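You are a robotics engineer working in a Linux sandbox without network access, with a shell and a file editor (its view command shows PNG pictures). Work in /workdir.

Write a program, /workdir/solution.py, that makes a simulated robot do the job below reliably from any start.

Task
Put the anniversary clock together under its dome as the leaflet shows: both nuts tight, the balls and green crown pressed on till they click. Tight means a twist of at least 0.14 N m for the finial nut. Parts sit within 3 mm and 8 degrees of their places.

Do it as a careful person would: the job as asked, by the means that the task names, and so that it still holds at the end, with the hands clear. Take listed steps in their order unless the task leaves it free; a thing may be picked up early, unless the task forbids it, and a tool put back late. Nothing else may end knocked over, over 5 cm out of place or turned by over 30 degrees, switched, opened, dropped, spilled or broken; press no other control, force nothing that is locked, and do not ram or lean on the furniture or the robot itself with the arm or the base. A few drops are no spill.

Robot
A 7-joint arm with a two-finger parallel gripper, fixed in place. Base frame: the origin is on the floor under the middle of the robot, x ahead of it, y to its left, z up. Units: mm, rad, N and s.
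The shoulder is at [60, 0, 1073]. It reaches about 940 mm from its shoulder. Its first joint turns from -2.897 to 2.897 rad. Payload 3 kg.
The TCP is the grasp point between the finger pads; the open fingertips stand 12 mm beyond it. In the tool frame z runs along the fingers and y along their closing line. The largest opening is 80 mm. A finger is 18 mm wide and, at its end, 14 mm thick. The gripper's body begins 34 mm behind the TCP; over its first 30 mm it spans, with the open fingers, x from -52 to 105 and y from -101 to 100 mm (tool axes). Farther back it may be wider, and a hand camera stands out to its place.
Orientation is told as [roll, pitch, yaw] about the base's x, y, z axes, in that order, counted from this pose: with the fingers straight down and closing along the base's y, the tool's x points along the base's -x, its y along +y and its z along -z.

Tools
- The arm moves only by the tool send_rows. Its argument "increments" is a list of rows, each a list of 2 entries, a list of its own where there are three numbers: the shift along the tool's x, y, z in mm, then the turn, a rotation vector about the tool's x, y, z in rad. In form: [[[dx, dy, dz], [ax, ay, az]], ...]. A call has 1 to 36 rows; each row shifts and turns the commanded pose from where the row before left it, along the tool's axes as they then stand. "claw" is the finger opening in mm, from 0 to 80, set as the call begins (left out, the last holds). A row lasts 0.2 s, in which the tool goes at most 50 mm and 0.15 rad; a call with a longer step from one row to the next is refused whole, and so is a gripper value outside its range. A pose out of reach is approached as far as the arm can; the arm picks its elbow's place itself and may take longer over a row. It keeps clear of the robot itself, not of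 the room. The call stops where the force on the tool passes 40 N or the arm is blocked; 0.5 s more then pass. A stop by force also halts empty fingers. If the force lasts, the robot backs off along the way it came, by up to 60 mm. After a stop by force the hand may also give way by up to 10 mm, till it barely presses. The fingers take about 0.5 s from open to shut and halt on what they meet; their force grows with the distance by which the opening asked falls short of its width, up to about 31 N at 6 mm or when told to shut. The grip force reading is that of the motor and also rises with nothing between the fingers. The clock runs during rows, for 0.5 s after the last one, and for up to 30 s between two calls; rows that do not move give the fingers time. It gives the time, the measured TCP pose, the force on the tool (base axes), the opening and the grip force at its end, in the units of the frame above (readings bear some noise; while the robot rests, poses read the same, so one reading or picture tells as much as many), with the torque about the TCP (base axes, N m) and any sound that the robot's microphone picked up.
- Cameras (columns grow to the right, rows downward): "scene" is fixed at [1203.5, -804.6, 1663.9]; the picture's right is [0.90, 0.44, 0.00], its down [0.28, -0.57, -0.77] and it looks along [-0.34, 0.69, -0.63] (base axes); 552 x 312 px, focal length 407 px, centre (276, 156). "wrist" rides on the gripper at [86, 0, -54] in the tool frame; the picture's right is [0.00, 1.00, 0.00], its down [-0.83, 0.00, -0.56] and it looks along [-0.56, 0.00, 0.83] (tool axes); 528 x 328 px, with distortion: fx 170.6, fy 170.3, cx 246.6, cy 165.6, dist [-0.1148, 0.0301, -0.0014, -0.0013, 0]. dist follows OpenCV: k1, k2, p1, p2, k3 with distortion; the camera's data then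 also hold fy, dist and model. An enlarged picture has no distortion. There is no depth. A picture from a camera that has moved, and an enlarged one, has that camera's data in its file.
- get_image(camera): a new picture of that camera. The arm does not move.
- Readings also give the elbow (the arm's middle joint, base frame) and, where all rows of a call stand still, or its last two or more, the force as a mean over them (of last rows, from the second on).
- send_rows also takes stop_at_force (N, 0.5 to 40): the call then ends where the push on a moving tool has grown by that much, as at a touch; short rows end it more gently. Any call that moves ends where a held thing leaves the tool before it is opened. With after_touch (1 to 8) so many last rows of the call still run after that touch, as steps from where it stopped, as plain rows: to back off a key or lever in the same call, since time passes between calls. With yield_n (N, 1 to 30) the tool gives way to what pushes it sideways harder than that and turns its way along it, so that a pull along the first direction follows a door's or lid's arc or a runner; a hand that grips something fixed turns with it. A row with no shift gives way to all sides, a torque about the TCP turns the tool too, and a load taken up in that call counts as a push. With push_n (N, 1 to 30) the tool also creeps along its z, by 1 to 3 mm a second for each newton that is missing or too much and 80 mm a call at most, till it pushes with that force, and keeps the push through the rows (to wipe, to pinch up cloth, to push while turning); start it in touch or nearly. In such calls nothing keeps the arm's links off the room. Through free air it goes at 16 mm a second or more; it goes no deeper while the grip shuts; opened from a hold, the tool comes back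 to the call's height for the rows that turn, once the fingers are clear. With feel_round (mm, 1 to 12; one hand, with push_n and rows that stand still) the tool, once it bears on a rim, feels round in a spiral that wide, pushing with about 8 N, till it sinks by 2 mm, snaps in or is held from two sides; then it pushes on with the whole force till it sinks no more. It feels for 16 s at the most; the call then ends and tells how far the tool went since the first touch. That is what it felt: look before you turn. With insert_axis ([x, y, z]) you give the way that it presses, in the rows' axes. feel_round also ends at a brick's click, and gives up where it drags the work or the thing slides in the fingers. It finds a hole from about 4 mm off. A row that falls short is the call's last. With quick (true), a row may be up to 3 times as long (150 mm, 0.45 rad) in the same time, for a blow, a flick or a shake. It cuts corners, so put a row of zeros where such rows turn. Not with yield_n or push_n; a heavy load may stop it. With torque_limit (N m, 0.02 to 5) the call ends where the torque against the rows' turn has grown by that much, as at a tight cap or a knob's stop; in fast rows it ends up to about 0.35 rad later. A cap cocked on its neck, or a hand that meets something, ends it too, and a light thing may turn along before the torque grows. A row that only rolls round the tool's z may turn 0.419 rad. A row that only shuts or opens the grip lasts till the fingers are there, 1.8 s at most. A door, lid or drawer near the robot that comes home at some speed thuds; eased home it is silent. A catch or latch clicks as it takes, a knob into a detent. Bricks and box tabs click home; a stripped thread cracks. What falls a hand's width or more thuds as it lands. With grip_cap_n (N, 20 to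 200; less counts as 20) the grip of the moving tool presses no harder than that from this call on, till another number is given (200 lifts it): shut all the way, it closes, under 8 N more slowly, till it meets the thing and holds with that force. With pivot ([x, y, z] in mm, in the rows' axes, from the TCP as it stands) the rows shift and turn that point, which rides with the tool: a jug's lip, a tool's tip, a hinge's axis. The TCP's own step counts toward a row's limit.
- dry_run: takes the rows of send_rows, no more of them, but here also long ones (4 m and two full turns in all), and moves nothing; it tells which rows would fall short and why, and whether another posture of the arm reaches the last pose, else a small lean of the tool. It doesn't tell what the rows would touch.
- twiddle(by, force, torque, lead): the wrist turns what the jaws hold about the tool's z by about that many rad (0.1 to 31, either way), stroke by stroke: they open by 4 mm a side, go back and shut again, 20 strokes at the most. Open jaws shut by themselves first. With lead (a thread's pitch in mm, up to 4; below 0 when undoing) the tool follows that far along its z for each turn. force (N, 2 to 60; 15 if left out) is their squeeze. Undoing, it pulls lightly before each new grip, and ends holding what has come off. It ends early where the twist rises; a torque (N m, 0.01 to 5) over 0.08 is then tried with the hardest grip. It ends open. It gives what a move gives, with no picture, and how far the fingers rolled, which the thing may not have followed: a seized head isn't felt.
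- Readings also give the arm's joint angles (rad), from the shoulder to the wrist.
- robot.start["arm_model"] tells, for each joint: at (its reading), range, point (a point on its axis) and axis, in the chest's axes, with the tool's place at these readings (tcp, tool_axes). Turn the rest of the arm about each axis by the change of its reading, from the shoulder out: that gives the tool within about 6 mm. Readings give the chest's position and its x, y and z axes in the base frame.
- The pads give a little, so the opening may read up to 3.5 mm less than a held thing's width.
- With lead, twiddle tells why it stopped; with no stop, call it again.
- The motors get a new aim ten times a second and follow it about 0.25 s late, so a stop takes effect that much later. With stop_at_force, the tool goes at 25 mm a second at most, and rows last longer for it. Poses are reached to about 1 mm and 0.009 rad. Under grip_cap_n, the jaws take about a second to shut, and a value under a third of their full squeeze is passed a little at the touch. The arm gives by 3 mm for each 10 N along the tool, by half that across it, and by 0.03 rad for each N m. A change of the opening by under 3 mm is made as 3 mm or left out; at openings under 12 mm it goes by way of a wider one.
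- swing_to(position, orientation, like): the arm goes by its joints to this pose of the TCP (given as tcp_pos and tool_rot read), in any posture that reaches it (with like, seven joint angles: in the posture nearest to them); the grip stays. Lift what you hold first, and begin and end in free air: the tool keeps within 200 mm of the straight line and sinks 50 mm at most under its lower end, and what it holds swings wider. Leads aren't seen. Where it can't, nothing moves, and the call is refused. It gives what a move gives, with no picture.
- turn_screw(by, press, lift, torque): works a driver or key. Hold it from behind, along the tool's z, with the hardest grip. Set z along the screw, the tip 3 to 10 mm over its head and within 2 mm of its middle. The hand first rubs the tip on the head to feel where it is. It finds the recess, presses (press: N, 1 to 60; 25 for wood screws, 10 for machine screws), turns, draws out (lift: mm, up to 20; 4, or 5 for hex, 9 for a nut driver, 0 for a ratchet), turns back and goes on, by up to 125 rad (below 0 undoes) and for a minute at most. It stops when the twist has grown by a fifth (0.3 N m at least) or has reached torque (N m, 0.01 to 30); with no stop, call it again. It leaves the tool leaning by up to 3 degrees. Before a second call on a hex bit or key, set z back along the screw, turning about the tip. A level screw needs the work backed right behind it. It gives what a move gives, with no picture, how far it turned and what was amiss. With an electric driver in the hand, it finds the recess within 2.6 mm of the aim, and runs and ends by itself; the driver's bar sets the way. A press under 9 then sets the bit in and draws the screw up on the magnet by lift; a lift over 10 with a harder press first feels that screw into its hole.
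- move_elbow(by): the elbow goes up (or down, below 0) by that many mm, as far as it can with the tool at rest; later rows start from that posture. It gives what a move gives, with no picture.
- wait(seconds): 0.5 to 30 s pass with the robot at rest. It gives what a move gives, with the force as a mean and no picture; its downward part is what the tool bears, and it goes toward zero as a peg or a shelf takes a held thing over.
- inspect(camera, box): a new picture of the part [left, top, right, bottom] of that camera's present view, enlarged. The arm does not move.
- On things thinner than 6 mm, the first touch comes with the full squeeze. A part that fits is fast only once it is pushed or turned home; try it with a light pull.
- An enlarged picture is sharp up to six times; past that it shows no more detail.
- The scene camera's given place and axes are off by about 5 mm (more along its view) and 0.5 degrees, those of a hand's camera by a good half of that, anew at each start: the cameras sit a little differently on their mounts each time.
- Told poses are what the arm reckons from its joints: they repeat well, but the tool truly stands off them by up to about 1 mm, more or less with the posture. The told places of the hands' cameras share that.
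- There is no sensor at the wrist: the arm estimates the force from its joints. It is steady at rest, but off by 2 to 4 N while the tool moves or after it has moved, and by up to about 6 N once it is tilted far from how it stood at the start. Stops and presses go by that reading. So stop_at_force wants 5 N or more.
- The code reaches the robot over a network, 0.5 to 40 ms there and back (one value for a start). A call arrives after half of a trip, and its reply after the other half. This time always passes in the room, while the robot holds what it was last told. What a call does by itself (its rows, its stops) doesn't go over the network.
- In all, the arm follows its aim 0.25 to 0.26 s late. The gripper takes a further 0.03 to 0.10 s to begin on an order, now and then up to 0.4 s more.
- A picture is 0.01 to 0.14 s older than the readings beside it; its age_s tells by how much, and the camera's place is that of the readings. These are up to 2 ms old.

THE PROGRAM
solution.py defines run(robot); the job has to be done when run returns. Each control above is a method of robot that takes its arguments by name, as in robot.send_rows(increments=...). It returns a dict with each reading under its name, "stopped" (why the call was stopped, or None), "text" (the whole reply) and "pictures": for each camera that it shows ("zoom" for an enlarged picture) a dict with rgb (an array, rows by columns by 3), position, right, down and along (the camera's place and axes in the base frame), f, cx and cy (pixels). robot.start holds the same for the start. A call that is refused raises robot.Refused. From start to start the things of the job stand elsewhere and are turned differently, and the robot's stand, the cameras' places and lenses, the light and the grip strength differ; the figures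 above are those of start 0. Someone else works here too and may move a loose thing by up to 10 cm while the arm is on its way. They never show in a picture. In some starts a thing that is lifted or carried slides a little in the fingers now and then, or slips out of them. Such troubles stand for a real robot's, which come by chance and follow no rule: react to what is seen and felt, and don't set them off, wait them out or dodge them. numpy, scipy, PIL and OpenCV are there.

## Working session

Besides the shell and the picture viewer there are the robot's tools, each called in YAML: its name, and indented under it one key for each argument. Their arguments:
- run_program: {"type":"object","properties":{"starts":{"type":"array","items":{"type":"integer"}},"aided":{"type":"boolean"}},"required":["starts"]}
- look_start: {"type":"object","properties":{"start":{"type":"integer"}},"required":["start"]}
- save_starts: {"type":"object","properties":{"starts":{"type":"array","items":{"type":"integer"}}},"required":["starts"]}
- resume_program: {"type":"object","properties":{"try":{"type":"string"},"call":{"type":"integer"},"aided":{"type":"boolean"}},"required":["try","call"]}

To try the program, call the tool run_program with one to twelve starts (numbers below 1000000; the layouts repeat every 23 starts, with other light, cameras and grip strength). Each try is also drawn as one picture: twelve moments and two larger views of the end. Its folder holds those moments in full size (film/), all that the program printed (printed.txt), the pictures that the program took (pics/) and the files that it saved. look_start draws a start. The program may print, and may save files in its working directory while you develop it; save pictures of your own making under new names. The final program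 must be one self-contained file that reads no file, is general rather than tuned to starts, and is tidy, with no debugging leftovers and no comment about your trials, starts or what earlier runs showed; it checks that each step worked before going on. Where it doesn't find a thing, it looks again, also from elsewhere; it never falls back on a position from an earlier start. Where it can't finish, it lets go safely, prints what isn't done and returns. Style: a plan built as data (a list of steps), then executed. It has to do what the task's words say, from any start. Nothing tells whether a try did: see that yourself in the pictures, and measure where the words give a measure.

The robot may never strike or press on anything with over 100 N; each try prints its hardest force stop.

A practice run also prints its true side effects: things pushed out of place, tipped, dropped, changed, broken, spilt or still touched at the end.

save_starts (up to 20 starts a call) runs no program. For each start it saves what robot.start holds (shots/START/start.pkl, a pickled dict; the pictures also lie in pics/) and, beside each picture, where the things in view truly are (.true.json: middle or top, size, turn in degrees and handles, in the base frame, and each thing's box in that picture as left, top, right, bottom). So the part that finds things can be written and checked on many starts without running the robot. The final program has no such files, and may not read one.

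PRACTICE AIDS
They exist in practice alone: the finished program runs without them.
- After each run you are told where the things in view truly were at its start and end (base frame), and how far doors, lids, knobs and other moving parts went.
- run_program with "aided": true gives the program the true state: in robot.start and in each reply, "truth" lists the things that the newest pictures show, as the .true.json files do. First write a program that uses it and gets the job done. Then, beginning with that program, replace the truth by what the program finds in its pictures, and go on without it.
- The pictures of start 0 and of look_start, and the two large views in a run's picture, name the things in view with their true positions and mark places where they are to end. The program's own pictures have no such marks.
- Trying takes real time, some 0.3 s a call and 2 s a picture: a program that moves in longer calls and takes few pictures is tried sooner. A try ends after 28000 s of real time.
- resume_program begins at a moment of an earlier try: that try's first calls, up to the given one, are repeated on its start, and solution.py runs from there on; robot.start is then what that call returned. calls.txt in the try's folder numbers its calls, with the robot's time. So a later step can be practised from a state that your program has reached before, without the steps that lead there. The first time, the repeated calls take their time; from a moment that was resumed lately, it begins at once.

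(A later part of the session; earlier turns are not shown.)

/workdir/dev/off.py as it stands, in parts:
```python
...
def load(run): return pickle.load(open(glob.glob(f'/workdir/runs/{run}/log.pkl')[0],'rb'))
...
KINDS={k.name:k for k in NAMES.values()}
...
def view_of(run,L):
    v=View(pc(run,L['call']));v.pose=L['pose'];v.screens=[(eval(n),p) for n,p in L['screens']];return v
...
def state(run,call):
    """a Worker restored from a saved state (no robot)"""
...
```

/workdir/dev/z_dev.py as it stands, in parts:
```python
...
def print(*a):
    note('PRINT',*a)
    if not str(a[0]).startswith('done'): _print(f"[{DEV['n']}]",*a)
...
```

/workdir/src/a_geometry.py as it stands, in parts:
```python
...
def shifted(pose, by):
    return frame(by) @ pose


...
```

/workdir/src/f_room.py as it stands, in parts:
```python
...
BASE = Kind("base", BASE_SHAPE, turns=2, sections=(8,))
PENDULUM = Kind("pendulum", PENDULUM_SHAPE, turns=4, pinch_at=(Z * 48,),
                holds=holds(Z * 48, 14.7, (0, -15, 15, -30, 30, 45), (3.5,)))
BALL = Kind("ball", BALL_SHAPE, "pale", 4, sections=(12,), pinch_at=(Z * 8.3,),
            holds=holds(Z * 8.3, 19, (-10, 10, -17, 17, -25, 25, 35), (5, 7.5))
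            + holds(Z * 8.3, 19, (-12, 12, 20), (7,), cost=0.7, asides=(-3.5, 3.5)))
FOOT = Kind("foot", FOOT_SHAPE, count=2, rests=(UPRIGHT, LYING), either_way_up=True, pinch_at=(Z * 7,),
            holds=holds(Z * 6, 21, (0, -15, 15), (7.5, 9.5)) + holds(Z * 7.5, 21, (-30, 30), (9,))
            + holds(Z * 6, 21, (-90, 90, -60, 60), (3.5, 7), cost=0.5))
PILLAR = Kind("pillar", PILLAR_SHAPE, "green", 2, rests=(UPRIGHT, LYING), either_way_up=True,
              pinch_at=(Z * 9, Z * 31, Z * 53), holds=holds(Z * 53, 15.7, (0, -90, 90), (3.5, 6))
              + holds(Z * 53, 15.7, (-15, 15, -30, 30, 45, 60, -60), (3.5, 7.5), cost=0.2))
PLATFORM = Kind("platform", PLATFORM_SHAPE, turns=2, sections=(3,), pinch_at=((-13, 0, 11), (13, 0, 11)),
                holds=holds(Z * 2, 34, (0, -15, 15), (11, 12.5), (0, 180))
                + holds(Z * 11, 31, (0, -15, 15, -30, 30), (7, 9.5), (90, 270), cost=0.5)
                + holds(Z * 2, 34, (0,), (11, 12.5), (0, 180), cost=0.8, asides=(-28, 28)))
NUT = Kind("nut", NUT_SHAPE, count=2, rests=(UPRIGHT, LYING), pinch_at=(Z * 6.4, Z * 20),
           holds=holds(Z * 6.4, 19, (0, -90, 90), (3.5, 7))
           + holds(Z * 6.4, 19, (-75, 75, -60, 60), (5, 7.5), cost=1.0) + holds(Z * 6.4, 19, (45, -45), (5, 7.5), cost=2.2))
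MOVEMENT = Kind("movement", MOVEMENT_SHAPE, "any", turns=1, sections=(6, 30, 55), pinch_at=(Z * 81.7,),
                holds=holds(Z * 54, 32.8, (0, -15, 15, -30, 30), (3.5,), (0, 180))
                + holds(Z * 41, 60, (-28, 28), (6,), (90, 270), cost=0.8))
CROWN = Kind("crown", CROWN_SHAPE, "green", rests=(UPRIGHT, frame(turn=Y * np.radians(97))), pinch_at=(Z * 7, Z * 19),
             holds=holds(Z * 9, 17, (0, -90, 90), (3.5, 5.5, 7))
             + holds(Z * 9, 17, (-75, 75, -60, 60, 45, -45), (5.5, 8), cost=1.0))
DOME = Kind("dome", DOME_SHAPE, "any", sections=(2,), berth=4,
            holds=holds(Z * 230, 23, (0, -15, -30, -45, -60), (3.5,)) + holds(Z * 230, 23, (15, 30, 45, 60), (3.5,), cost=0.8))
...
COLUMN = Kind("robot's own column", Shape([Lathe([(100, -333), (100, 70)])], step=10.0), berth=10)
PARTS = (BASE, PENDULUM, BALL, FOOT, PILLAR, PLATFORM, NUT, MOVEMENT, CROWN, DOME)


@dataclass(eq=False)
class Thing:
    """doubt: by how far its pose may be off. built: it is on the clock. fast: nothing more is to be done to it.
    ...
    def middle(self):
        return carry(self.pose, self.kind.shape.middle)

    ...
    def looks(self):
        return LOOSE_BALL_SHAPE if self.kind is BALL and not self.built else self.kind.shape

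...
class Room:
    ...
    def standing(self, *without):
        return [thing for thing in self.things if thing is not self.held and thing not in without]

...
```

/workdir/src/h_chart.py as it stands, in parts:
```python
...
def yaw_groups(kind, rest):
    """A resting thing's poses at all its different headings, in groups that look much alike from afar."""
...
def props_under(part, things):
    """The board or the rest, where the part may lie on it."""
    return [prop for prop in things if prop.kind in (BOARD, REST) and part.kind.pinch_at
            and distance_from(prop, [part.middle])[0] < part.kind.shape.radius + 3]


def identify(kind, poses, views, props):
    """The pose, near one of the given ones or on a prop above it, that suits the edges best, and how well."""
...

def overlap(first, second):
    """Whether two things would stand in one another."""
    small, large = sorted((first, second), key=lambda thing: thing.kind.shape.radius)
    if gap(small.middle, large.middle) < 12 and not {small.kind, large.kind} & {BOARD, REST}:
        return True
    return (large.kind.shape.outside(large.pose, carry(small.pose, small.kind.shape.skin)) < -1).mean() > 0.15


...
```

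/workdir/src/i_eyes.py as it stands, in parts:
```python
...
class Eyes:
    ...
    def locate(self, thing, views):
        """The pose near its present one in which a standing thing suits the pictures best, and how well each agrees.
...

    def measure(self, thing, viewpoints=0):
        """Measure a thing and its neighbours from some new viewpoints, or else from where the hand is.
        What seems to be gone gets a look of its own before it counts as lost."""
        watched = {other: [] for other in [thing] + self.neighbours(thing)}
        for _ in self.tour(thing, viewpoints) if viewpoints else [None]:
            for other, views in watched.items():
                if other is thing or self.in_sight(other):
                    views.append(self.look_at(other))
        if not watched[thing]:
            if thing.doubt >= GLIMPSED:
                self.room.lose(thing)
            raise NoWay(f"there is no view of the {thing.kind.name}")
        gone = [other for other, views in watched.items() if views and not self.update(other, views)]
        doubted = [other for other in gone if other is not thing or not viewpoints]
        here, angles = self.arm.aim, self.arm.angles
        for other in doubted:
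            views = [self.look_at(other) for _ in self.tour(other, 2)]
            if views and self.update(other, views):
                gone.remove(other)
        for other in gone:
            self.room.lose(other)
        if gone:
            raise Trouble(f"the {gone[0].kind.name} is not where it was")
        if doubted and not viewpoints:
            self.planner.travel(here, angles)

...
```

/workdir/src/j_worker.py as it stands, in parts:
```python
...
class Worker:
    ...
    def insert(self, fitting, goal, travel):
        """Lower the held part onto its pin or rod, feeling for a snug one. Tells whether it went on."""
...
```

```bash
cd /workdir && cat src/g_planner.py
```

```text
# ---------------------------------------------------------------------------
# Planning: holds, viewpoints and routes
# ---------------------------------------------------------------------------

HOVER, SHORT_HOVER, LIFT, WAY_GAP, CRUISE = 70.0, 40.0, 50.0, 18.0, 100.0
TOUCH = 8.0
SWAY = 0.12


@dataclass(eq=False)
class Seat:
    """Where a part is to be let go, from how high it has to come straight down, and how far it then slides by itself."""
    pose: np.ndarray
    travel: float = 0.0
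    cost: float = 0.0
    slide: float = 0.0


@dataclass(eq=False)
class Access:
    """How the hand gets at a part: its pose and opening, the arm's posture, and from how far back it comes."""
    pose: np.ndarray
    angles: np.ndarray
    opening: float
    cost: float
    hover: float = HOVER


@dataclass(eq=False)
class Move:
    hold: Hold
    seat: Seat
    take: Access
    put: Access
    cost: float


class Planner:
    """failures: the tool poses at which something went wrong; others are then preferred."""

    def __init__(self, arm, camera, room):
        self.arm, self.joints, self.camera, self.room = arm, arm.joints, camera, room
        self.failures = []

    def obstacles(self, *without):
        column = Thing(COLUMN, frame(self.joints.shoulder))
        return Obstacles(self.room.standing(*without) + [column], self.room.table)

    def postures(self, poses):
        """For each tool pose the joint angles, and a cost that is infinite where it can't be reached."""
        flat = np.reshape(poses, (-1, 4, 4))
        _, first, back = np.unique(np.round(flat.reshape(-1, 16), 2) + 0.0, axis=0, return_index=True, return_inverse=True)
        flat = flat[first]
        angles, costs = np.zeros((len(flat), 7)), np.full(len(flat), np.inf)
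        above = (Obstacles([], self.room.table).headroom(hand_shape(30), flat) > -0.5) & (flat[:, 2, 2] < 0.2)
        if above.any():
            angles[above], reached = self.joints.solve(flat[above])
            slack = np.minimum(angles - self.joints.low, self.joints.high - angles)[above]
            cost = (0.4 * np.arccos(np.clip(-flat[above, 2, 2], -1, 1)) + 12 * (np.maximum(0.35 - slack, 0) ** 2).sum(1)
                    + np.abs(angles[above]) @ (0, 0, 0.5, 0, 0.15, 0, 0) + np.maximum(0.3 - angles[above, 5], 0))
            costs[above] = np.where(reached, cost, np.inf)
        return angles[back.ravel()].reshape(*np.shape(poses)[:-2], 7), costs[back.ravel()].reshape(np.shape(poses)[:-2])

    def access(self, pose, angles, width, others, part, rise):
        """Check the ways along the fingers and straight up from a hold on a part; None where they are blocked."""
        along = [backed(pose, by) for by in (0, 15, 35, HOVER)]
        above = [raised(pose, by) for by in np.linspace(0, rise, 2 + int(rise / 30))[1:]]
        part = Obstacles([part], self.room.table, lambda _: -6)
        best = None
        for spare in (7.0, 3.5) if width else (0.0,):
            opening = min(round(width + 2 * spare), 80)
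            headroom = others.headroom(hand_shape(opening), pose)
            least = 10.0 if headroom > -0.5 else 0
            for obstacles, path in ((others, along + above), (part, along)):
                for step in path:
                    floor = 0.8 if obstacles is others else 7
                    room = obstacles.clearance(hand_shape(opening), step) if least > 0 else 0
                    least = min(least, room) if room > floor else 0
            cost = 0.25 * max(4 - least, 0) ** 2 + 0.03 * (10 - least) + 0.2 * (spare == 3.5) + 0.2 * max(2 - headroom, 0)
            if least > 0 and (best is None or cost < best.cost):
                best = Access(pose, angles, opening, cost)
            if least >= 4:
                break
        if best is None:
            return None
        best.cost += sum(gap(failure[:3, 3], pose[:3, 3]) < 12 and np.linalg.norm(turn_between(failure, pose)) < 0.2
                         for failure in self.failures)
        for best.hover in (HOVER, SHORT_HOVER):
            ends, reached = self.joints.solve([backed(pose, best.hover), above[-1]], angles)
            if (reached.all() and np.abs(ends - angles).max() < 1.0
                    and others.link_clearance(self.joints.links(np.r_[ends, [angles]])) > 0):
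                return best
            best.cost += 1.0
        return None

    def reach(self, thing, choices, rise=10.0):
        """The best of some holds on a thing that stays where it is, with its access; None where there is none."""
        poses = thing.pose @ np.reshape([hold.pose for hold in choices], (-1, 4, 4))
        angles, costs = self.postures(poses)
        costs = costs + [hold.cost for hold in choices] + 0.02 * np.abs(angles - self.arm.angles).sum(1)
        others, best, least = self.obstacles(thing), None, np.inf
        for index in np.argsort(costs):
            if costs[index] >= least:
                break
            access = self.access(poses[index], angles[index], choices[index].width, others, thing, rise)
            if access and costs[index] + access.cost < least:
                best, least = (choices[index], access), costs[index] + access.cost
        return best

    def move(self, thing, seats, choices):
        """The best way to bring a thing to one of the seats in one of the holds; None where there is none."""
        in_hand, kind = thing is self.room.held, thing.kind
        others = self.obstacles(thing)
        grips = np.array([hold.pose for hold in choices])
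        take_angles, take_costs = (np.array([self.arm.angles]), np.zeros(1)) if in_hand else self.postures(thing.pose @ grips)
        usable = np.flatnonzero(np.isfinite(take_costs))
        goals = [replace(seat, pose=seat.pose @ frame(turn=Z * 2 * np.pi * k / kind.turns))
                 for seat in seats for k in range(kind.turns if seat.pose[2, 2] > 0.9 else 1)]
        if not len(usable) or not goals:
            return None
        puts = np.array([goal.pose for goal in goals])[:, None] @ grips[usable]
        put_angles, costs = self.postures(puts)
        costs = (costs + (take_costs + [hold.cost for hold in choices])[usable] + [[goal.cost] for goal in goals]
                 + 0.04 * np.abs(put_angles - take_angles[usable]).sum(-1))
        known = {}

        def checked(pose, angles, width, place, rise):
            key = (np.round(pose, 1) + 0.0).tobytes()
            if key not in known:
                known[key] = self.access(pose, angles, width, others, Thing(kind, place), rise)
            return known[key]

        best = None
        for row, column in zip(*np.unravel_index(np.argsort(costs, axis=None), costs.shape)):
            if costs[row, column] >= (best.cost if best else np.inf):
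                break
            goal, index = goals[row], usable[column]
            hold = choices[index]
            take = (Access(self.arm.pose, self.arm.angles, hold.width, 0.0) if in_hand
                    else checked(thing.pose @ hold.pose, take_angles[index], hold.width, thing.pose, LIFT))
            put = take and checked(puts[row, column], put_angles[row, column], hold.width, goal.pose, goal.travel + LIFT)
            if put and (best is None or costs[row, column] + take.cost + put.cost < best.cost):
                best = Move(hold, goal, take, put, costs[row, column] + take.cost + put.cost)
        return best

    def free_spots(self, thing, count=3):
        """Points of the table, well apart and well inside its edge, with room round them and in easy reach."""
        shoulder = self.joints.shoulder
        points = flat_grid(850, 25) + (*shoulder[:2], self.room.table)
        points = points[np.abs(np.arctan2(points[:, 1], points[:, 0] - shoulder[0])) < 2.0]
        points = points[beyond(self.room.bare_points, points) < -50]
        room = np.min([distance_from(other, points) for other in self.room.standing(thing)], axis=0)
        room -= np.linalg.norm((thing.corners - thing.middle)[:, :2], axis=1).max()
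        merit = np.minimum(room, 110) - 0.3 * np.abs(np.linalg.norm((points - shoulder)[:, :2], axis=1) - 520)
        merit[(room < 25) | (distance_from(thing, points) < 30) & (thing is not self.room.held)] = -np.inf
        chosen = []
        while len(chosen) < count and np.isfinite(merit).any():
            chosen.append(points[np.argmax(merit)])
            merit[np.linalg.norm(points - chosen[-1], axis=1) < 80] = -np.inf
        return chosen

    def table_seats(self, thing, rest):
        """Seats at any heading on free spots of the table, for the thing in one of its resting turns.
        A lying thing keeps the side down that is down now, or else the one away from the hand."""
        down = -thing.pose[2, :3] if thing is not self.room.held else self.room.grasp.pose[:3, 2]
        turn = rest if rest is UPRIGHT else rest @ frame(turn=-Z * heading(down))
        yaws = [0] if rest is UPRIGHT and thing.kind.turns == ROUND else np.radians(range(0, 360, 30))
        return [Seat(shifted(resting(thing.kind.shape, frame(turn=Z * yaw) @ turn), spot), 0.0, 0.1 * rank)
                for rank, spot in enumerate(self.free_spots(thing)) for yaw in yaws]

    def bodies(self):
        """The shapes that move with the tool, with their poses in its frame."""
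        hand = [(hand_shape(round(self.arm.opening)), np.eye(4))]
        return hand + ([(self.room.held.kind.shape, inverse(self.room.grasp.pose))] if self.room.held else [])

    def room_at(self, obstacles, poses, allowances=0.0, enough=-np.inf):
        """The least gap, plus each pose's allowance, round the hand and what it holds. It stops under enough."""
        poses = np.reshape(poses, (-1, 4, 4))
        allowances = np.broadcast_to(allowances, len(poses))
        least = min((obstacles.headroom(shape, poses @ place) + allowances).min() for shape, place in self.bodies())
        for (pose, allowance), (shape, place) in itertools.product(zip(poses, allowances), self.bodies()):
            if least >= enough:
                least = min(least, obstacles.clearance(shape, pose @ place) + allowance)
        return least

    def viewpoints(self, thing, distance, pitches=(0.0, -0.3, 0.3), row=-0.1):
        """Tool poses, with their postures, that show the thing, each from another direction than those before.
        row tells how far down the picture it is to appear, in focal lengths."""
        target, mount = thing.middle, self.camera.mount
        outward = heading(target - self.joints.shoulder)
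        poses = np.array([hand_at((0, 0, 0), outward + yaw, pitch)
                          for yaw in np.radians(range(0, 360, 30)) for pitch in pitches for _ in range(3)])
        ranges = distance + np.resize([0, 50, 120], len(poses))
        sights = poses[:, :3, :3] @ mount[:3, :3] @ unit([0, row, 1])
        poses[:, :3, 3] = target - sights * ranges[:, None] - poses[:, :3, :3] @ mount[:3, 3]
        angles, costs = self.postures(poses)
        costs = (0.3 * costs + (ranges - distance) / 100 + 0.05 * np.abs(angles - self.arm.angles).sum(1)
                 + np.tile(np.repeat(0.15 * np.arange(len(pitches)), 3), 12))
        dots = thing.corners[::max(1, len(thing.corners) // 20)]
        obstacles, checked = self.obstacles(), set()
        while np.isfinite(costs).any():
            index = int(np.argmin(costs))
            if index in checked:
                yield poses[index], angles[index]
                costs = costs + 6 * np.maximum(sights @ sights[index] - 0.45, 0) ** 2
                costs[index] = np.inf
            elif (self.room_at(obstacles, poses[index], 0, WAY_GAP) < WAY_GAP
                  or obstacles.link_clearance(self.joints.links(angles[index])) < 0):
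                costs[index] = np.inf
            else:
                eye = (poses[index] @ mount)[:3, 3]
                costs[index] += 3 * np.any([other.kind.shape.hides(other.pose, dots, eye) for other
                                            in self.room.standing(thing, *thing.members)] or [[0]], axis=0).mean()
                costs[index] += 0.02 * (WAY_GAP - min(self.room_at(self.round_dome(), poses[index]), WAY_GAP))
                checked.add(index)

    def round_dome(self):
        """The loose dome with a wide berth, since it is tall and may have been moved."""
        return Obstacles([dome for dome in self.room.loose(DOME) if dome is not self.room.held], 0.0, lambda _: 70)

    def is_clear(self, obstacles, poses, share):
        """Whether a way keeps that share of the wanted gap. Near its ends it may be as tight as it is at them."""
        wanted = np.full(len(poses), WAY_GAP + (SWAY * self.room.held.kind.shape.radius if self.room.held else 0))
        for end in (poses[0], poses[-1]):
            away = np.linalg.norm((poses - end)[:, :3] * (80, 80, 80, 1) * [[1], [1], [0.3]], axis=(1, 2))
            wanted = np.minimum(wanted, self.room_at(obstacles, end) + 0.15 * away)
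        return self.room_at(obstacles, poses, 1 - np.minimum(share * wanted, wanted), 0) > 0

    def steadied(self, start, end):
        """The postures up to one, with enough on the way that a large held part tilts no more than at the two ends."""
        held = self.room.held
        if held is None or held.kind.shape.radius < 40:
            return [end]
        line = np.linspace(start, end, 3)
        poses = self.joints.forward(line)[0]
        first, middle, last = poses[:, :3, :3] @ self.room.grasp.pose[2, :3]
        if angle_between(middle, first + last) < SWAY / 2:
            return [end]
        (posture,), (reached,) = self.joints.solve(turned(poses[1], np.cross(middle, unit(first + last))), line[1])
        if not reached or np.abs(posture - line[1]).max() > 0.4 * np.abs(end - start).max():
            return [end]
        return self.steadied(start, posture) + self.steadied(posture, end)

    def ways(self, goal, angles):
        """Ever higher ways to the goal (up, across and down), each as the postures at its corners and its tool poses."""
        ends, obstacles, shoulder = (self.arm.pose, goal), self.obstacles(), self.joints.shoulder
        lowest = min(end[2, 3] for end in ends)
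        if gap(goal[:3, 3], self.arm.pose[:3, 3]) > 100:
            lowest = max(lowest, *(end[2, 3] + CRUISE - obstacles.headroom(shape, end @ place)
                                   for end in ends for shape, place in self.bodies()))
        for rise, inward in itertools.product((0, 40, 90, 150, 220, 300, 380), (0, 0.6)):
            vias = [shifted(end, Z * max(lowest + rise - end[2, 3], 0) - level(heading(end[:3, 3] - shoulder))
                            * inward * (gap(end[:3, 3], shoulder) - 550)) for end in ends]
            postures, reached = self.joints.solve(vias, [self.arm.angles, angles])
            corners = [self.arm.angles, postures[0], *self.steadied(*postures), angles]
            way = np.concatenate([[self.arm.angles]] + [joint_line(*pair) for pair in zip(corners, corners[1:])])
            if reached.all() and obstacles.link_clearance(self.joints.links(way[::3])) > -10:
                yield corners, self.joints.forward(way)[0]

    def route(self, goal, angles):
        """The corners of the lowest way that is well clear, or else of one that will do; None where there is none."""
        obstacles, dome, tight = self.obstacles(), self.round_dome(), []
        for corners, poses in self.ways(goal, angles):
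            if self.is_clear(obstacles, poses, 0.85) and self.is_clear(dome, poses[::3], 0.1):
                return corners
            tight.append((corners, poses))
        return next((corners for share in (0.85, 0.5) for corners, poses in tight if self.is_clear(obstacles, poses, share)), None)

    def draw_back(self):
        """Take the hand straight out of a tight place, along the freest of a few lines. Tells whether it did."""
        here, obstacles = self.arm.pose, self.obstacles()
        inward = -level(heading(here[:3, 3] - self.joints.shoulder))
        lines = [between(here, shifted(here, 100 * unit(way)), 10)
                 for way in (Z, -here[:3, 2], Z - here[:3, 2], Z + inward, 2 * Z + inward)]
        lines = [line for line in lines if self.joints.solve(line[-1], self.arm.angles)[1].all()]
        rooms = [min(self.room_at(obstacles, line), 5) for line in lines]
        if not lines or max(rooms) < min(self.room_at(obstacles, here), 3) - 1.5:
            return False
        return self.arm.follow(lines[np.argmax(rooms)][-1:], 5, stop_at_force=TOUCH)

    def travel(self, goal, near=None):
        """Bring the tool to a pose in free air, in a posture near the given one."""
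        (angles,), (reached,) = self.joints.solve(goal, near)
        if not reached:
            raise NoWay("the place is out of the arm's reach")
        corners = self.route(goal, angles)
        if corners is None and self.arm.pose[2, 3] < self.room.table + 300 and self.draw_back():
            corners = self.route(goal, angles)
        if corners is None:
            raise NoWay("there is no clear way for the arm")
        stops = [stop for start, end in zip(corners, corners[1:]) if np.linalg.norm((end - start) * LEVERS) > 8
                 for stop in joint_line(start, end, 650)][:-1] + corners[-1:]
        for pose, posture in zip([*self.joints.forward(stops)[0][:-1], goal], stops):
            if not self.arm.swing(pose, posture):
                raise Trouble(f"the arm was stopped on its way ({self.arm.reply['stopped']})")
```

```bash
cd /workdir && sed -n '1169,1400p' runs/044_start45/trace.txt | grep "#" | cut -c1-230 | head -40; sed -n '/^def edge_support/,/^def refine/p' src/c_vision.py; grep -n "def resting" -A8 src/*.py
```

```text
   # ===== put foot 2 on its rod
   # STATE 799
   # update base 2 True [0.75, 0.79] [601.84, 227.37, 739.8] ERR [0.8, -2.6, -0.7] tilt 0/0 yaw 135/-45.0
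   # update pillar 2 True [0.8, 0.89] [708.07, 151.53, 739.74] ERR [1.1, -2.5, -0.3] tilt 0/0 yaw 0/155.0
   # update foot 2 False [0.44, 0.17] [231.9, 544.92, 750.18] ERR [-95.1, 108.1, 0.2] tilt 90/90 yaw -30/-127.0
   # PRINT trouble (put foot 2 on its rod): the foot is not where it was
   # STATE 810
   # update base 2 True [0.76, 0.84] [601.78, 227.11, 739.87] ERR [0.8, -2.9, -0.6] tilt 0/0 yaw 135/-45.0
   # update pillar 2 True [0.87, 0.88] [708.23, 151.89, 739.7] ERR [1.2, -2.1, -0.3] tilt 0/0 yaw 0/155.0
   # update foot 2 True [0.28, 0.33] [234.47, 549.72, 739.66] ERR [-95.5, 107.7, -4.3] tilt 0/90 yaw 0/-127.0
   # move foot 2.1s ('cost', 1.43, 'slide', 47, 'open', 35, 35, 'take z', [0.0, 0.0, -1.0], 'put z', [0.0, 0.0, -1.0], 'in tool', [0.0, 0.0, 15.5])
   # update foot 1 False [0.15] [234.47, 549.72, 739.66] ERR [-95.5, 107.7, -4.3] tilt 0/90 yaw 0/-127.0
   # update foot 2 True [0.14, 0.38] [234.79, 550.54, 739.42] ERR [-95.2, 108.5, -4.6] tilt 0/90 yaw 0/-127.0
   # held foot [0.14] in tool [0.31, -0.03, 15.18] [0.0, 0.0, -1.0] ERR [-94.8, 107.6, 45.8] tilt 0/90 yaw -0/-127.0
   # move foot 0.2s ('cost', 1.34, 'slide', 47, 'open', 21.0, 35, 'take z', [0.0, -0.0, -1.0], 'put z', [-0.0, -0.0, -1.0], 'in tool', [0.3, -0.0, 15.2])
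   # held foot [0.27] in tool [-10.02, 0.17, 11.74] [0.88, 0.0, -0.48] ERR [-72.5, 69.5, 125.2] tilt 61/0 yaw -60/5.0
   # update base 1 True [0.78] [601.47, 227.62, 739.9] ERR [0.5, -2.4, -0.6] tilt 0/0 yaw 134/-45.0
   # lower -> 39.18 ERR [-67.3, 65.9, 86.1] tilt 0/0 yaw -46/5.0
   # insert -> False foot [-0.29, -1.11, 39.18]
   # held foot [0.26] in tool [-11.92, 0.23, 12.68] [0.88, 0.0, -0.48] ERR [-67.6, 67.7, 121.9] tilt 0/0 yaw -46/5.0
   # update base 1 True [0.72] [601.61, 227.76, 740.6] ERR [0.6, -2.2, 0.1] tilt 0/0 yaw 134/-45.0
   # update pillar 1 True [0.9] [707.77, 152.47, 739.59] ERR [0.8, -1.5, -0.4] tilt 0/0 yaw 0/155.0
   # lower -> 29.98 ERR [-65.7, 66.0, 77.6] tilt 0/0 yaw -46/5.0
   # insert -> False foot [1.23, -1.16, 29.98]
   # held foot [0.19] in tool [-11.92, 0.23, 12.68] [0.88, 0.0, -0.48] ERR [-68.3, 68.1, 125.6] tilt 0/0 yaw -46/5.0
   # update base 1 True [0.7] [601.56, 227.97, 740.79] ERR [0.6, -2.0, 0.3] tilt 0/0 yaw 135/-45.0
   # update pillar 1 True [0.89] [707.89, 152.39, 739.54] ERR [0.9, -1.6, -0.5] tilt 0/0 yaw 0/155.0
   # lower -> 29.78 ERR [-65.6, 66.6, 77.6] tilt 0/0 yaw -45/5.0
   # insert -> False foot [0.16, -0.38, 29.78]
   # held foot [0.19] in tool [-11.92, 0.23, 12.68] [0.88, 0.0, -0.48] ERR [-66.2, 66.1, 124.8] tilt 0/0 yaw -45/5.0
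   # update base 1 True [0.72] [601.53, 228.03, 740.81] ERR [0.5, -2.0, 0.3] tilt 0/0 yaw 135/-45.0
   # update pillar 1 True [0.89] [708.11, 152.32, 739.44] ERR [1.1, -1.7, -0.6] tilt 0/0 yaw 0/155.0
   # lower -> 36.27 ERR [-68.2, 66.6, 84.1] tilt 0/0 yaw -45/5.0
   # insert -> False foot [0.54, -0.49, 36.27]
   # held foot [0.25] in tool [-11.92, 0.23, 12.68] [0.88, 0.0, -0.48] ERR [-69.8, 66.8, 125.3] tilt 0/0 yaw -45/5.0
   # update base 1 True [0.71] [601.57, 227.78, 740.75] ERR [0.6, -2.2, 0.3] tilt 0/0 yaw 135/-45.0
   # update pillar 1 True [0.9] [708.02, 152.23, 739.35] ERR [1.0, -1.8, -0.7] tilt 0/0 yaw 0/155.0
   # lower -> 30.02 ERR [-65.8, 66.3, 77.8] tilt 0/0 yaw -45/5.0
   # insert -> False foot [1.41, -2.12, 30.02]
   # held foot [0.22] in tool [-11.92, 0.23, 12.68] [0.88, 0.0, -0.48] ERR [-68.7, 69.5, 125.9] tilt 0/0 yaw -45/5.0
def edge_support(shape, pose, views, shifts=np.zeros((1, 3)), spread=0.0):
    """For each shift of the pose, how well the shape's lines lie on edges in the pictures (0 to 1)."""
    total, count = np.zeros(len(shifts)), 0
    for view in views:
        points, ways = view.outline(shape, pose)
        if len(points):
            pixels, normals = view.across(points, ways)
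            middle = carry(pose, shape.middle)
            moved = pixels + (view.project(middle + shifts) - view.project(middle))[:, None]
            total += (sample(view.edge_field(spread * view.scale(middle)), moved) * doubled(normals)).sum((1, 2))
            count += len(points)
    return total / max(count, 1)


def best_match(shape, poses, views, shifts, spread):
    """The pose and shift, out of all pairs, whose lines lie best on edges. Later poses and far shifts count less."""
    leaning = 1 - 0.05 * (shifts ** 2).sum(1) / max((shifts ** 2).sum(1).max(), 1e-9)
    support = np.array([edge_support(shape, pose, views, shifts, spread) * leaning * (1 - 0.003 * rank)
                        for rank, pose in enumerate(poses)])
    row, column = np.unravel_index(np.argmax(support), support.shape)
    return shifted(poses[row], shifts[column])


def swung(pose, axis, about, step, count):
    """The pose, and copies of it turned by more and more steps to either side."""
    return [turned(pose, axis * step * k, about) for k in sorted(range(-count, count + 1), key=abs)]


def edge_equations(view, shape, pose, outline, reach, about, worth):
    """Linear equations (rows, misses in mm, weights) for the small shift and turn that put lines on edges.
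    Errors along a picture's edges go together, so it counts for no more than worth points."""
    points, ways = carry(pose, outline[0]), outline[1] @ pose[:3, :3].T
    pixels, normals = view.across(points, ways)
    scale = view.scale(carry(pose, shape.middle))
    offsets, trust = view.edge_offsets(pixels, normals, max(reach * scale, 1.0))
    slopes = np.stack([((view.project(points + 0.1 * axis) - pixels) * normals).sum(1) for axis in np.eye(3)], 1)
    slopes /= 0.1 * scale
    misses = offsets / scale
    weights = trust / (1 + (misses / max(0.6 * reach, 0.6 / scale)) ** 2) ** 2 * view.shows(pixels)
    return np.c_[slopes, np.cross(points - about, slopes)], misses, weights * min(1.0, worth / max(len(points), 1))


def damped_step(rows, misses, weights, gone):
    """Solve edge equations for unknowns that are expected to stay within 1 of where they began."""
    weighted = rows.T * weights / EDGE_NOISE ** 2
    return np.linalg.solve(weighted @ rows + np.eye(len(gone)), weighted @ misses - gone)


def own_outline(view, shape, pose):
    points, ways = view.outline(shape, pose)
    return carry(inverse(pose), points), ways @ pose[:3, :3]


def refine(shape, pose, views, freedom, axes=np.eye(3), about=None, reaches=(1.2, 0.8, 0.5, 0.3),
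src/a_geometry.py:306:def resting(shape, turn, floor=0.0):
src/a_geometry.py-307-    """The shape so turned, with its middle over the origin and its lowest point on the floor."""
src/a_geometry.py-308-    pose = turn @ frame(-shape.middle)
src/a_geometry.py-309-    return raised(pose, floor - carry(pose, np.concatenate(shape.hulls))[:, 2].min())
```

```bash
cd /workdir && cat > /tmp/ed.py <<'EOF'
def rep(f,a,b):
    p='/workdir/src/'+f;s=open(p).read();assert s.count(a)==1,(f,s.count(a),a);open(p,'w').write(s.replace(a,b))
EOF
cat > /tmp/e1.py <<'EOF'
exec(open('/tmp/ed.py').read())
rep('h_chart.py','''def overlap(first, second):''','''def recognised(point, views, room):
    """The small part, lying in any way near a point, that suits some close pictures best, and how well."""
    found = []
    for kind in SMALL_PARTS:
        place = np.array([*point[:2], room.table])
        poses = [shifted(pose, place) for rest in kind.rests for group in yaw_groups(kind, rest) for pose in group]
        support, pose = identify(kind, poses, views, props_under(Thing(kind, poses[0]), room.standing()))
        found.append((support, Thing(kind, pose, doubt=1.0)))
    return max(found, key=lambda entry: entry[0])


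def overlap(first, second):''')
rep('f_room.py','''PARTS = (BASE, PENDULUM, BALL, FOOT, PILLAR, PLATFORM, NUT, MOVEMENT, CROWN, DOME)
''','''PARTS = (BASE, PENDULUM, BALL, FOOT, PILLAR, PLATFORM, NUT, MOVEMENT, CROWN, DOME)
SMALL_PARTS = (BALL, FOOT, PILLAR, NUT, CROWN)
''')
EOF
python3 /tmp/e1.py; cat > dev/r1.py <<'EOF'
import sys,time;sys.path.insert(0,'/workdir/dev')
from off import *
def pairs(run):
    Ls=[L for L in looks(run) if L['why']=='measure' or L['why']=='<listcomp>']
    out=[];used=set()
    for i,L in enumerate(Ls):
        if i in used or L['built'] or L['held'] or L['kind'] not in('ball','foot','nut','crown','pillar'): continue
        for j in range(i+1,min(i+8,len(Ls))):
            if Ls[j]['kind']==L['kind'] and np.allclose(Ls[j]['prior'],L['prior']) and not np.allclose(Ls[j]['pose'],L['pose'],atol=5):
                out.append((L,Ls[j]));used.add(j);break
    return out
for run in sys.argv[1:]:
    w=state(run,sorted(pickle.load(open(glob.glob(f'/workdir/runs/{run}*')[0]+'/states.pkl','rb')))[1])
    for a,b in pairs(run):
        views=[view_of(run,L) for L in(a,b)];th=Thing(KINDS[a['kind']],a['prior'])
        pose,sup=w.eyes.locate(th,views);t=time.time()
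        s,f=recognised(th.middle,views,w.room)
        tr=min(b['truth'],key=lambda t:np.linalg.norm(np.array(t['centre'])-th.middle)) if b['truth'] else None
        print(run,a['call'],a['kind'],np.round(sup,2),'->',f.kind.name,round(s,2),f.middle.round(1),round(np.degrees(f.tilt)),'true',tr and (tr['name'],tr['centre'],tr['tilt']),f'{time.time()-t:.1f}s',flush=True)
EOF
OMP_NUM_THREADS=1 python3 dev/r1.py 044_start45 044_start26 2>&1 | cut -c1-200
```

```text
044_start45 43 pillar [0.82 0.89] -> pillar 0.78 [707.7 151.9 770.7] 0 true ('clock pillar', [707.0, 154.0, 771.0], 0) 1.3s
044_start45 80 pillar [0.9  0.71] -> pillar 0.78 [707.4 151.9 770.7] 0 true ('clock pillar', [707.0, 154.0, 771.0], 0) 1.4s
044_start45 86 ball [0.65 0.73] -> ball 0.35 [634.2 392.8 749.5] 0 true ('pendulum ball', [633.0, 392.0, 749.0], 0) 1.4s
044_start45 113 pillar [0.87 0.84] -> pillar 0.8 [707.6 152.3 770.7] 0 true ('clock pillar', [707.0, 154.0, 771.0], 0) 1.3s
044_start45 138 pillar [0.86 0.84] -> pillar 0.83 [707.7 152.1 770.7] 0 true ('clock pillar', [707.0, 154.0, 771.0], 0) 1.4s
044_start45 144 ball [0.67 0.53] -> ball 0.44 [418.2 191.  749.5] 0 true ('pendulum ball', [416.0, 193.0, 749.0], 0) 1.4s
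044_start45 187 pillar [0.87 0.85] -> pillar 0.74 [707.9 152.6 770.7] 0 true ('clock pillar', [707.0, 154.0, 771.0], 0) 1.3s
044_start45 203 pillar [0.73 0.89] -> pillar 0.75 [707.4 152.2 770.7] 0 true ('clock pillar', [707.0, 154.0, 771.0], 0) 1.2s
044_start45 210 ball [0.59 0.8 ] -> ball 0.53 [561.7 553.8 749.5] 0 true ('pendulum ball', [559.0, 555.0, 749.0], 0) 1.2s
044_start45 212 pillar [0.65 0.94] -> pillar 0.61 [495.5 555.6 770.7] 0 true ('clock pillar', [495.0, 557.0, 771.0], 0) 1.1s
044_start45 255 pillar [0.81 0.85] -> pillar 0.82 [707.6 152.2 770.7] 0 true ('clock pillar', [707.0, 154.0, 771.0], 0) 1.4s
044_start45 260 ball [0.74 0.7 ] -> ball 0.52 [412.2 362.3 760.2] 0 true ('pendulum ball', [410.0, 363.0, 760.0], 0) 1.5s
044_start45 304 ball [0.74 0.72] -> ball 0.41 [233.2 550.3 749.5] 0 true ('pendulum ball', [231.0, 553.0, 749.0], 0) 1.3s
044_start45 348 pillar [0.7  0.86] -> pillar 0.75 [707.3 152.4 770.7] 0 true ('clock pillar', [707.0, 154.0, 771.0], 0) 1.3s
044_start45 355 ball [0.73 0.83] -> ball 0.58 [233.2 552.7 749.5] 0 true ('pendulum ball', [231.0, 553.0, 749.0], 0) 1.2s
044_start45 394 pillar [0.81 0.88] -> pillar 0.83 [708.  151.9 770.7] 0 true ('clock pillar', [707.0, 154.0, 771.0], 0) 1.2s
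044_start45 400 pillar [0.83 0.87] -> pillar 0.83 [707.5 152.1 770.7] 0 true ('clock pillar', [707.0, 154.0, 771.0], 0) 1.2s
044_start45 406 pillar [0.86 0.88] -> pillar 0.84 [707.7 152.2 770.7] 0 true ('clock pillar', [707.0, 154.0, 771.0], 0) 1.2s
044_start45 413 foot [0.3  0.33] -> nut 0.51 [778.7  68.6 749.2] 90 true ('finial nut', [778.0, 71.0, 749.0], 90) 1.3s
044_start45 414 pillar [0.83 0.9 ] -> pillar 0.83 [707.2 152.1 770.7] 0 true ('clock pillar', [707.0, 154.0, 771.0], 0) 1.2s
044_start45 494 pillar [0.86 0.74] -> pillar 0.75 [707.4 151.9 770.7] 0 true ('clock pillar', [707.0, 154.0, 771.0], 0) 1.2s
044_start45 501 foot [0.26 0.33] -> nut 0.55 [232.2 545.5 749.2] 90 true ('finial nut', [231.0, 547.0, 749.0], 90) 1.2s
044_start45 506 foot [0.01 0.02] -> foot 0.01 [220.2 535.4 750.2] 90 true ('finial nut', [272.0, 607.0, 749.0], 90) 1.2s
044_start45 533 pillar [0.86 0.88] -> pillar 0.83 [707.8 152.3 770.7] 0 true ('clock pillar', [707.0, 154.0, 771.0], 0) 1.4s
044_start45 540 foot [0.21 0.36] -> nut 0.55 [273.6 605.8 749.2] 90 true ('finial nut', [272.0, 607.0, 749.0], 90) 1.3s
044_start45 610 pillar [0.75 0.87] -> pillar 0.77 [707.3 151.9 770.7] 0 true ('clock pillar', [707.0, 154.0, 771.0], 0) 1.3s
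044_start45 617 foot [0.33 0.3 ] -> nut 0.52 [244.2 553.7 749.2] 90 true ('finial nut', [243.0, 555.0, 749.0], 90) 1.3s
044_start45 680 pillar [0.77 0.9 ] -> pillar 0.79 [707.9 152.5 770.7] 0 true ('clock pillar', [707.0, 154.0, 771.0], 0) 1.2s
044_start45 688 foot [0.22 0.29] -> nut 0.37 [243.6 550.6 749.2] 90 true ('finial nut', [242.0, 551.0, 749.0], 90) 1.2s
044_start45 693 foot [0.28 0.25] -> nut 0.6 [243.8 550.1 749.2] 90 true ('finial nut', [242.0, 551.0, 749.0], 90) 1.2s
044_start45 765 pillar [0.88 0.86] -> pillar 0.84 [707.7 152.1 770.7] 0 true ('clock pillar', [707.0, 154.0, 771.0], 0) 1.2s
044_start45 771 foot [0.87 0.94] -> foot 0.85 [653.6 332.9 745.7] 0 true ('pillar foot', [653.0, 335.0, 746.0], 0) 1.2s
044_start45 802 pillar [0.8  0.89] -> pillar 0.82 [707.7 151.9 770.7] 0 true ('clock pillar', [707.0, 154.0, 771.0], 0) 1.1s
044_start45 808 foot [0.44 0.17] -> nut 0.58 [238.5 557.4 749.2] 90 true ('finial nut', [237.0, 559.0, 749.0], 90) 1.1s
044_start45 833 pillar [0.87 0.88] -> pillar 0.84 [707.8 152.1 770.7] 0 true ('clock pillar', [707.0, 154.0, 771.0], 0) 1.1s
044_start45 840 foot [0.28 0.33] -> nut 0.53 [238.2 556.9 749.2] 90 true ('finial nut', [237.0, 559.0, 749.0], 90) 1.1s
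044_start45 845 foot [0.15 0.18] -> nut 0.66 [239.2 557.5 749.2] 90 true ('finial nut', [237.0, 559.0, 749.0], 90) 1.2s
044_start45 917 pillar [0.88 0.86] -> pillar 0.8 [707.7 152.2 770.7] 0 true ('clock pillar', [707.0, 154.0, 771.0], 0) 1.2s
044_start45 924 foot [0.39 0.07] -> nut 0.56 [239.8 555.8 749.2] 90 true ('finial nut', [239.0, 557.0, 749.0], 90) 1.3s
044_start45 950 pillar [0.85 0.88] -> pillar 0.86 [707.8 152.  770.7] 0 true ('clock pillar', [707.0, 154.0, 771.0], 0) 1.3s
044_start45 957 foot [0.25 0.31] -> nut 0.51 [239.7 555.9 749.2] 90 true ('finial nut', [239.0, 557.0, 749.0], 90) 1.2s
044_start45 962 foot [0.18 0.15] -> foot 0.33 [238.2 549.2 750.2] 90 true ('finial nut', [239.0, 557.0, 749.0], 90) 1.3s
044_start45 1040 pillar [0.86 0.88] -> pillar 0.84 [707.6 152.3 770.7] 0 true ('clock pillar', [707.0, 154.0, 771.0], 0) 1.2s
044_start45 1046 foot [0.21 0.46] -> ball 0.57 [420.7 420.7 760.2] 0 true ('finial nut', [420.0, 424.0, 754.0], 155) 1.5s
044_start45 1115 pillar [0.83 0.89] -> pillar 0.84 [707.8 151.8 770.7] 0 true ('clock pillar', [707.0, 154.0, 771.0], 0) 1.2s
044_start45 1122 foot [0.06 0.02] -> pillar 0.08 [245.  542.  747.6] 90 true ('finial nut', [266.0, 540.0, 749.0], 90) 1.2s
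044_start45 1148 pillar [0.86 0.88] -> pillar 0.83 [707.8 152.2 770.7] 0 true ('clock pillar', [707.0, 154.0, 771.0], 0) 1.3s
044_start45 1155 foot [0.27 0.27] -> ball 0.33 [274.2 534.6 749.5] 0 true ('finial nut', [266.0, 540.0, 749.0], 90) 1.3s
044_start26 44 crown [0.83 0.72] -> crown 0.72 [565.9 612.9 747.5] 97 true ('clock crown', [566.0, 613.0, 748.0], 97) 1.2s
044_start26 119 ball [0.43 0.64] -> ball 0.37 [350.  375.8 749.4] 0 true ('pendulum ball', [352.0, 378.0, 749.0], 0) 1.2s
044_start26 170 ball [0.61 0.39] -> ball 0.36 [176.7 494.8 749.4] 0 true ('pendulum ball', [178.0, 496.0, 749.0], 0) 1.5s
044_start26 171 pillar [0.91 0.84] -> pillar 0.76 [144.  563.6 770.7] 0 true ('clock pillar', [144.0, 563.0, 771.0], 0) 1.5s
044_start26 234 ball [0.66 0.76] -> ball 0.41 [181.3 724.7 749.4] 0 true ('pendulum ball', [181.0, 723.0, 749.0], 0) 1.4s
044_start26 236 pillar [0.88 0.81] -> pillar 0.7 [131.9 699.  747.6] 90 true ('clock pillar', [132.0, 699.0, 747.0], 90) 1.2s
044_start26 288 ball [0.63 0.56] -> nut 0.38 [259.9 521.9 754.7] 0 true ('pendulum ball', [260.0, 521.0, 760.0], 0) 1.5s
044_start26 290 pillar [0.91 0.86] -> pillar 0.72 [143.8 562.8 770.7] 0 true ('clock pillar', [144.0, 563.0, 771.0], 0) 1.5s
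044_start26 414 ball [0.03 0.22] -> pillar 0.39 [ 817.4 -105.1  747.6] 90 true ('clock crown', [784.0, 49.0, 748.0], 97) 1.3s
044_start26 1019 ball [0.58 0.58] -> ball 0.39 [330.2 456.4 749.4] 0 true ('pendulum ball', [330.0, 456.0, 749.0], 155) 1.2s
044_start26 1020 nut [0.67 0.77] -> nut 0.35 [353.6 441.1 749.2] 90 true ('finial nut', [354.0, 440.0, 749.0], 90) 1.2s
044_start26 1063 ball [0.68 0.53] -> ball 0.53 [684.6 149.8 749.4] 0 true ('pendulum ball', [685.0, 149.0, 749.0], 155) 1.2s
044_start26 1134 ball [0.55 0.62] -> ball 0.49 [484.7 350.2 749.4] 0 true ('pendulum ball', [486.0, 350.0, 749.0], 155) 1.2s
044_start26 1195 ball [0.75 0.56] -> ball 0.55 [553.9 331.8 749.4] 0 true ('pendulum ball', [553.0, 332.0, 749.0], 155) 1.1s
044_start26 1258 ball [0.65 0.38] -> ball 0.42 [685.2 149.5 749.4] 0 true ('pendulum ball', [685.0, 151.0, 749.0], 155) 1.1s
044_start26 1330 ball [0.71 0.49] -> ball 0.55 [483.9 351.  749.4] 0 true ('pendulum ball', [483.0, 350.0, 749.0], 155) 1.1s
044_start26 1389 ball [0.61 0.43] -> ball 0.42 [682.7 148.8 749.4] 0 true ('pendulum ball', [684.0, 151.0, 749.0], 81) 1.1s
044_start26 1469 ball [0.46 0.61] -> crown 0.33 [487.9 351.9 755.3] 0 true ('pendulum ball', [483.0, 351.0, 749.0], 81) 1.2s
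044_start26 1514 ball [0.67 0.49] -> ball 0.38 [683.7 148.9 749.4] 0 true ('pendulum ball', [685.0, 149.0, 749.0], 81) 1.1s
044_start26 1585 ball [0.55 0.62] -> ball 0.33 [484.8 350.3 749.4] 0 true ('pendulum ball', [486.0, 351.0, 749.0], 81) 1.2s
044_start26 1646 ball [0.67 0.5 ] -> ball 0.41 [684.4 149.9 749.4] 0 true ('pendulum ball', [686.0, 150.0, 749.0], 81) 1.1s
044_start26 1718 ball [0.75 0.38] -> crown 0.34 [487.2 352.1 755.3] 0 true ('pendulum ball', [484.0, 352.0, 749.0], 81) 1.2s
044_start26 1778 ball [0.66 0.43] -> ball 0.35 [585.  304.7 749.4] 0 true ('pendulum ball', [584.0, 303.0, 749.0], 0) 1.3s
044_start26 1836 ball [0.65 0.46] -> ball 0.31 [586.  303.4 749.4] 0 true ('pendulum ball', [584.0, 303.0, 749.0], 0) 1.2s
044_start26 1905 foot [0.85 0.93] -> foot 0.64 [423.8 717.5 745.7] 0 true ('pillar foot', [424.0, 717.0, 746.0], 0) 1.2s
044_start26 1953 foot [0.86 0.81] -> foot 0.82 [354.  776.4 745.7] 0 true ('pillar foot', [354.0, 776.0, 746.0], 0) 1.2s
044_start26 1997 pillar [0.85 0.78] -> pillar 0.62 [143.9 562.8 770.7] 0 true ('clock pillar', [144.0, 563.0, 771.0], 0) 1.4s
044_start26 2039 pillar [0.86 0.81] -> pillar 0.58 [132.1 699.2 747.6] 90 true ('clock pillar', [132.0, 699.0, 747.0], 90) 1.2s
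044_start26 2116 nut [0.72 0.66] -> nut 0.61 [689.3 440.9 749.2] 90 true ('finial nut', [690.0, 440.0, 749.0], 90) 1.2s
044_start26 2183 nut [0.79 0.7 ] -> nut 0.51 [353.3 439.8 749.2] 90 true ('finial nut', [354.0, 440.0, 749.0], 90) 1.2s
044_start26 2270 crown [0.65 0.68] -> crown 0.65 [784.1  49.2 747.5] 97 true ('clock crown', [784.0, 49.0, 748.0], 97) 1.2s
```

```bash
cd /workdir && cat > /tmp/e2.py <<'EOF'
exec(open('/tmp/ed.py').read())
s=open('/workdir/src/h_chart.py').read()
a=s.index('def recognised(');b=s.index('def overlap(')
open('/workdir/src/h_chart.py','w').write(s[:a]+s[b:])
rep('i_eyes.py','''    def measure(self, thing, viewpoints=0):''','''    def recognise(self, point, views):
        """The small part, lying in any way near a point, that suits the pictures best, and how well."""
        place, found = np.array([*point[:2], self.room.table]), []
        for kind in SMALL_PARTS:
            poses = [shifted(pose, place) for rest in kind.rests for group in yaw_groups(kind, rest) for pose in group]
            props = props_under(Thing(kind, poses[0]), self.room.standing())
            thing = Thing(kind, identify(kind, poses, views, props)[1], doubt=1.0)
            thing.pose, supports = self.locate(thing, views)
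            found.append((thing, np.mean(supports)))
        return max(found, key=lambda entry: entry[1])

    def measure(self, thing, viewpoints=0):''')
EOF
python3 /tmp/e2.py; sed -i 's/s,f=recognised(th.middle,views,w.room)/f,s=w.eyes.recognise(th.middle,views)/; s/pose,sup=w.eyes.locate(th,views);t=time.time()/pose,sup=w.eyes.locate(th,views);t=time.time()\n        if np.mean(sup)>0.6: continue/' dev/r1.py; (OMP_NUM_THREADS=1 python3 dev/r1.py 044_start45 044_start26 044_start25 044_start27 > /tmp/a.txt 2>&1 & OMP_NUM_THREADS=1 python3 dev/r1.py 043_start16 043_start24 043_start30 043_start38 043_start41 042_start12 042_start17 042_start19 042_start29 042_start43 > /tmp/b.txt 2>&1; wait); cat /tmp/a.txt /tmp/b.txt | sed 's/_start/_/; s/pendulum //; s/finial //; s/clock //'| cut -c1-140
```

```text
044_45 413 foot [0.3  0.33] -> nut 0.68 [778.6  68.7 749.4] 90 true ('nut', [778.0, 71.0, 749.0], 90) 2.0s
044_45 501 foot [0.26 0.33] -> nut 0.71 [232.8 545.6 749. ] 90 true ('nut', [231.0, 547.0, 749.0], 90) 2.0s
044_45 506 foot [0.01 0.02] -> pillar 0.02 [233.  529.4 747.6] 90 true ('nut', [272.0, 607.0, 749.0], 90) 1.9s
044_45 540 foot [0.21 0.36] -> nut 0.74 [273.8 605.9 749.1] 90 true ('nut', [272.0, 607.0, 749.0], 90) 1.9s
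044_45 617 foot [0.33 0.3 ] -> nut 0.73 [244.8 554.  749. ] 90 true ('nut', [243.0, 555.0, 749.0], 90) 1.8s
044_45 688 foot [0.22 0.29] -> nut 0.69 [243.2 550.  749.1] 90 true ('nut', [242.0, 551.0, 749.0], 90) 1.9s
044_45 693 foot [0.28 0.25] -> nut 0.66 [243.5 550.  749. ] 90 true ('nut', [242.0, 551.0, 749.0], 90) 1.9s
044_45 808 foot [0.44 0.17] -> nut 0.69 [238.7 557.3 749.1] 90 true ('nut', [237.0, 559.0, 749.0], 90) 1.8s
044_45 840 foot [0.28 0.33] -> nut 0.7 [238.4 557.3 749. ] 90 true ('nut', [237.0, 559.0, 749.0], 90) 1.7s
044_45 845 foot [0.15 0.18] -> nut 0.67 [238.9 557.4 749. ] 90 true ('nut', [237.0, 559.0, 749.0], 90) 1.9s
044_45 924 foot [0.39 0.07] -> nut 0.72 [240. 556. 749.] 90 true ('nut', [239.0, 557.0, 749.0], 90) 1.9s
044_45 957 foot [0.25 0.31] -> nut 0.73 [239.9 556.  749. ] 90 true ('nut', [239.0, 557.0, 749.0], 90) 1.8s
044_45 962 foot [0.18 0.15] -> pillar 0.39 [251.9 565.3 747.6] 90 true ('nut', [239.0, 557.0, 749.0], 90) 1.7s
044_45 1046 foot [0.21 0.46] -> ball 0.35 [420.5 420.5 760.2] 0 true ('nut', [420.0, 424.0, 754.0], 155) 1.8s
044_45 1122 foot [0.06 0.02] -> pillar 0.12 [254.6 534.3 747.6] 90 true ('nut', [266.0, 540.0, 749.0], 90) 1.8s
044_45 1155 foot [0.27 0.27] -> ball 0.4 [274.9 534.9 749.2] 0 true ('nut', [266.0, 540.0, 749.0], 90) 2.0s
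044_26 119 ball [0.43 0.64] -> ball 0.54 [351.3 377.7 749.3] 0 true ('ball', [352.0, 378.0, 749.0], 0) 1.6s
044_26 170 ball [0.61 0.39] -> ball 0.5 [178.2 497.3 749.3] 0 true ('ball', [178.0, 496.0, 749.0], 0) 1.9s
044_26 288 ball [0.63 0.56] -> ball 0.6 [259.3 521.1 759.9] 0 true ('ball', [260.0, 521.0, 760.0], 0) 2.0s
044_26 414 ball [0.03 0.22] -> pillar 0.42 [ 817.6 -105.7  747.5] 90 true ('crown', [784.0, 49.0, 748.0], 97) 2.2s
044_26 1019 ball [0.58 0.58] -> ball 0.58 [329.7 456.7 749.4] 0 true ('ball', [330.0, 456.0, 749.0], 155) 1.6s
044_26 1134 ball [0.55 0.62] -> ball 0.59 [485.  350.5 749.5] 0 true ('ball', [486.0, 350.0, 749.0], 155) 1.6s
044_26 1258 ball [0.65 0.38] -> ball 0.53 [685.3 151.  749.4] 0 true ('ball', [685.0, 151.0, 749.0], 155) 1.6s
044_26 1389 ball [0.61 0.43] -> ball 0.54 [683.3 150.2 749.4] 0 true ('ball', [684.0, 151.0, 749.0], 81) 1.6s
044_26 1469 ball [0.46 0.61] -> ball 0.54 [483.1 351.3 749.4] 0 true ('ball', [483.0, 351.0, 749.0], 81) 1.7s
044_26 1514 ball [0.67 0.49] -> ball 0.58 [684.9 150.3 749.2] 0 true ('ball', [685.0, 149.0, 749.0], 81) 1.7s
044_26 1585 ball [0.55 0.62] -> ball 0.58 [485.4 351.8 749.3] 0 true ('ball', [486.0, 351.0, 749.0], 81) 1.7s
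044_26 1646 ball [0.67 0.5 ] -> ball 0.58 [685.8 151.  749.2] 0 true ('ball', [686.0, 150.0, 749.0], 81) 1.6s
044_26 1718 ball [0.75 0.38] -> ball 0.59 [483.3 351.  749.3] 0 true ('ball', [484.0, 352.0, 749.0], 81) 1.6s
044_26 1778 ball [0.66 0.43] -> ball 0.55 [583.3 303.6 749.3] 0 true ('ball', [584.0, 303.0, 749.0], 0) 1.6s
044_26 1836 ball [0.65 0.46] -> ball 0.56 [583.3 303.3 749.2] 0 true ('ball', [584.0, 303.0, 749.0], 0) 1.8s
044_25 154 ball [0.01 0.01] -> foot 0.02 [566.6 472.7 750.2] 90 true ('pillar foot', [587.0, 421.0, 746.0], 0) 2.2s
044_27 145 ball [0.57 0.63] -> ball 0.6 [590.4 602.8 747.6] 0 true ('ball', [592.0, 603.0, 749.0], 0) 1.6s
044_27 277 ball [0.34 0.72] -> ball 0.53 [301.3 422.  747.8] 0 true ('ball', [301.0, 421.0, 749.0], 0) 1.9s
043_30 230 ball [0.39 0.72] -> ball 0.5 [146.  550.5 749. ] 0 true ('ball', [146.0, 553.0, 749.0], 0) 1.7s
043_38 1217 ball [0.52 0.67] -> ball 0.58 [502.7 333.4 749.5] 0 true ('ball', [503.0, 334.0, 749.0], 123) 1.6s
042_17 240 ball [0.37 0.74] -> ball 0.55 [260.4 370.4 749.4] 0 true ('ball', [259.0, 371.0, 749.0], 0) 1.3s
042_29 103 ball [0.01 0.02] -> crown 0.02 [298.3 683.3 747.4] 97 true ('ball', [269.0, 742.0, 749.0], 0) 2.2s
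042_29 133 ball [0.45 0.73] -> ball 0.59 [256.8 336.3 749. ] 0 true ('ball', [257.0, 337.0, 749.0], 0) 1.7s
```

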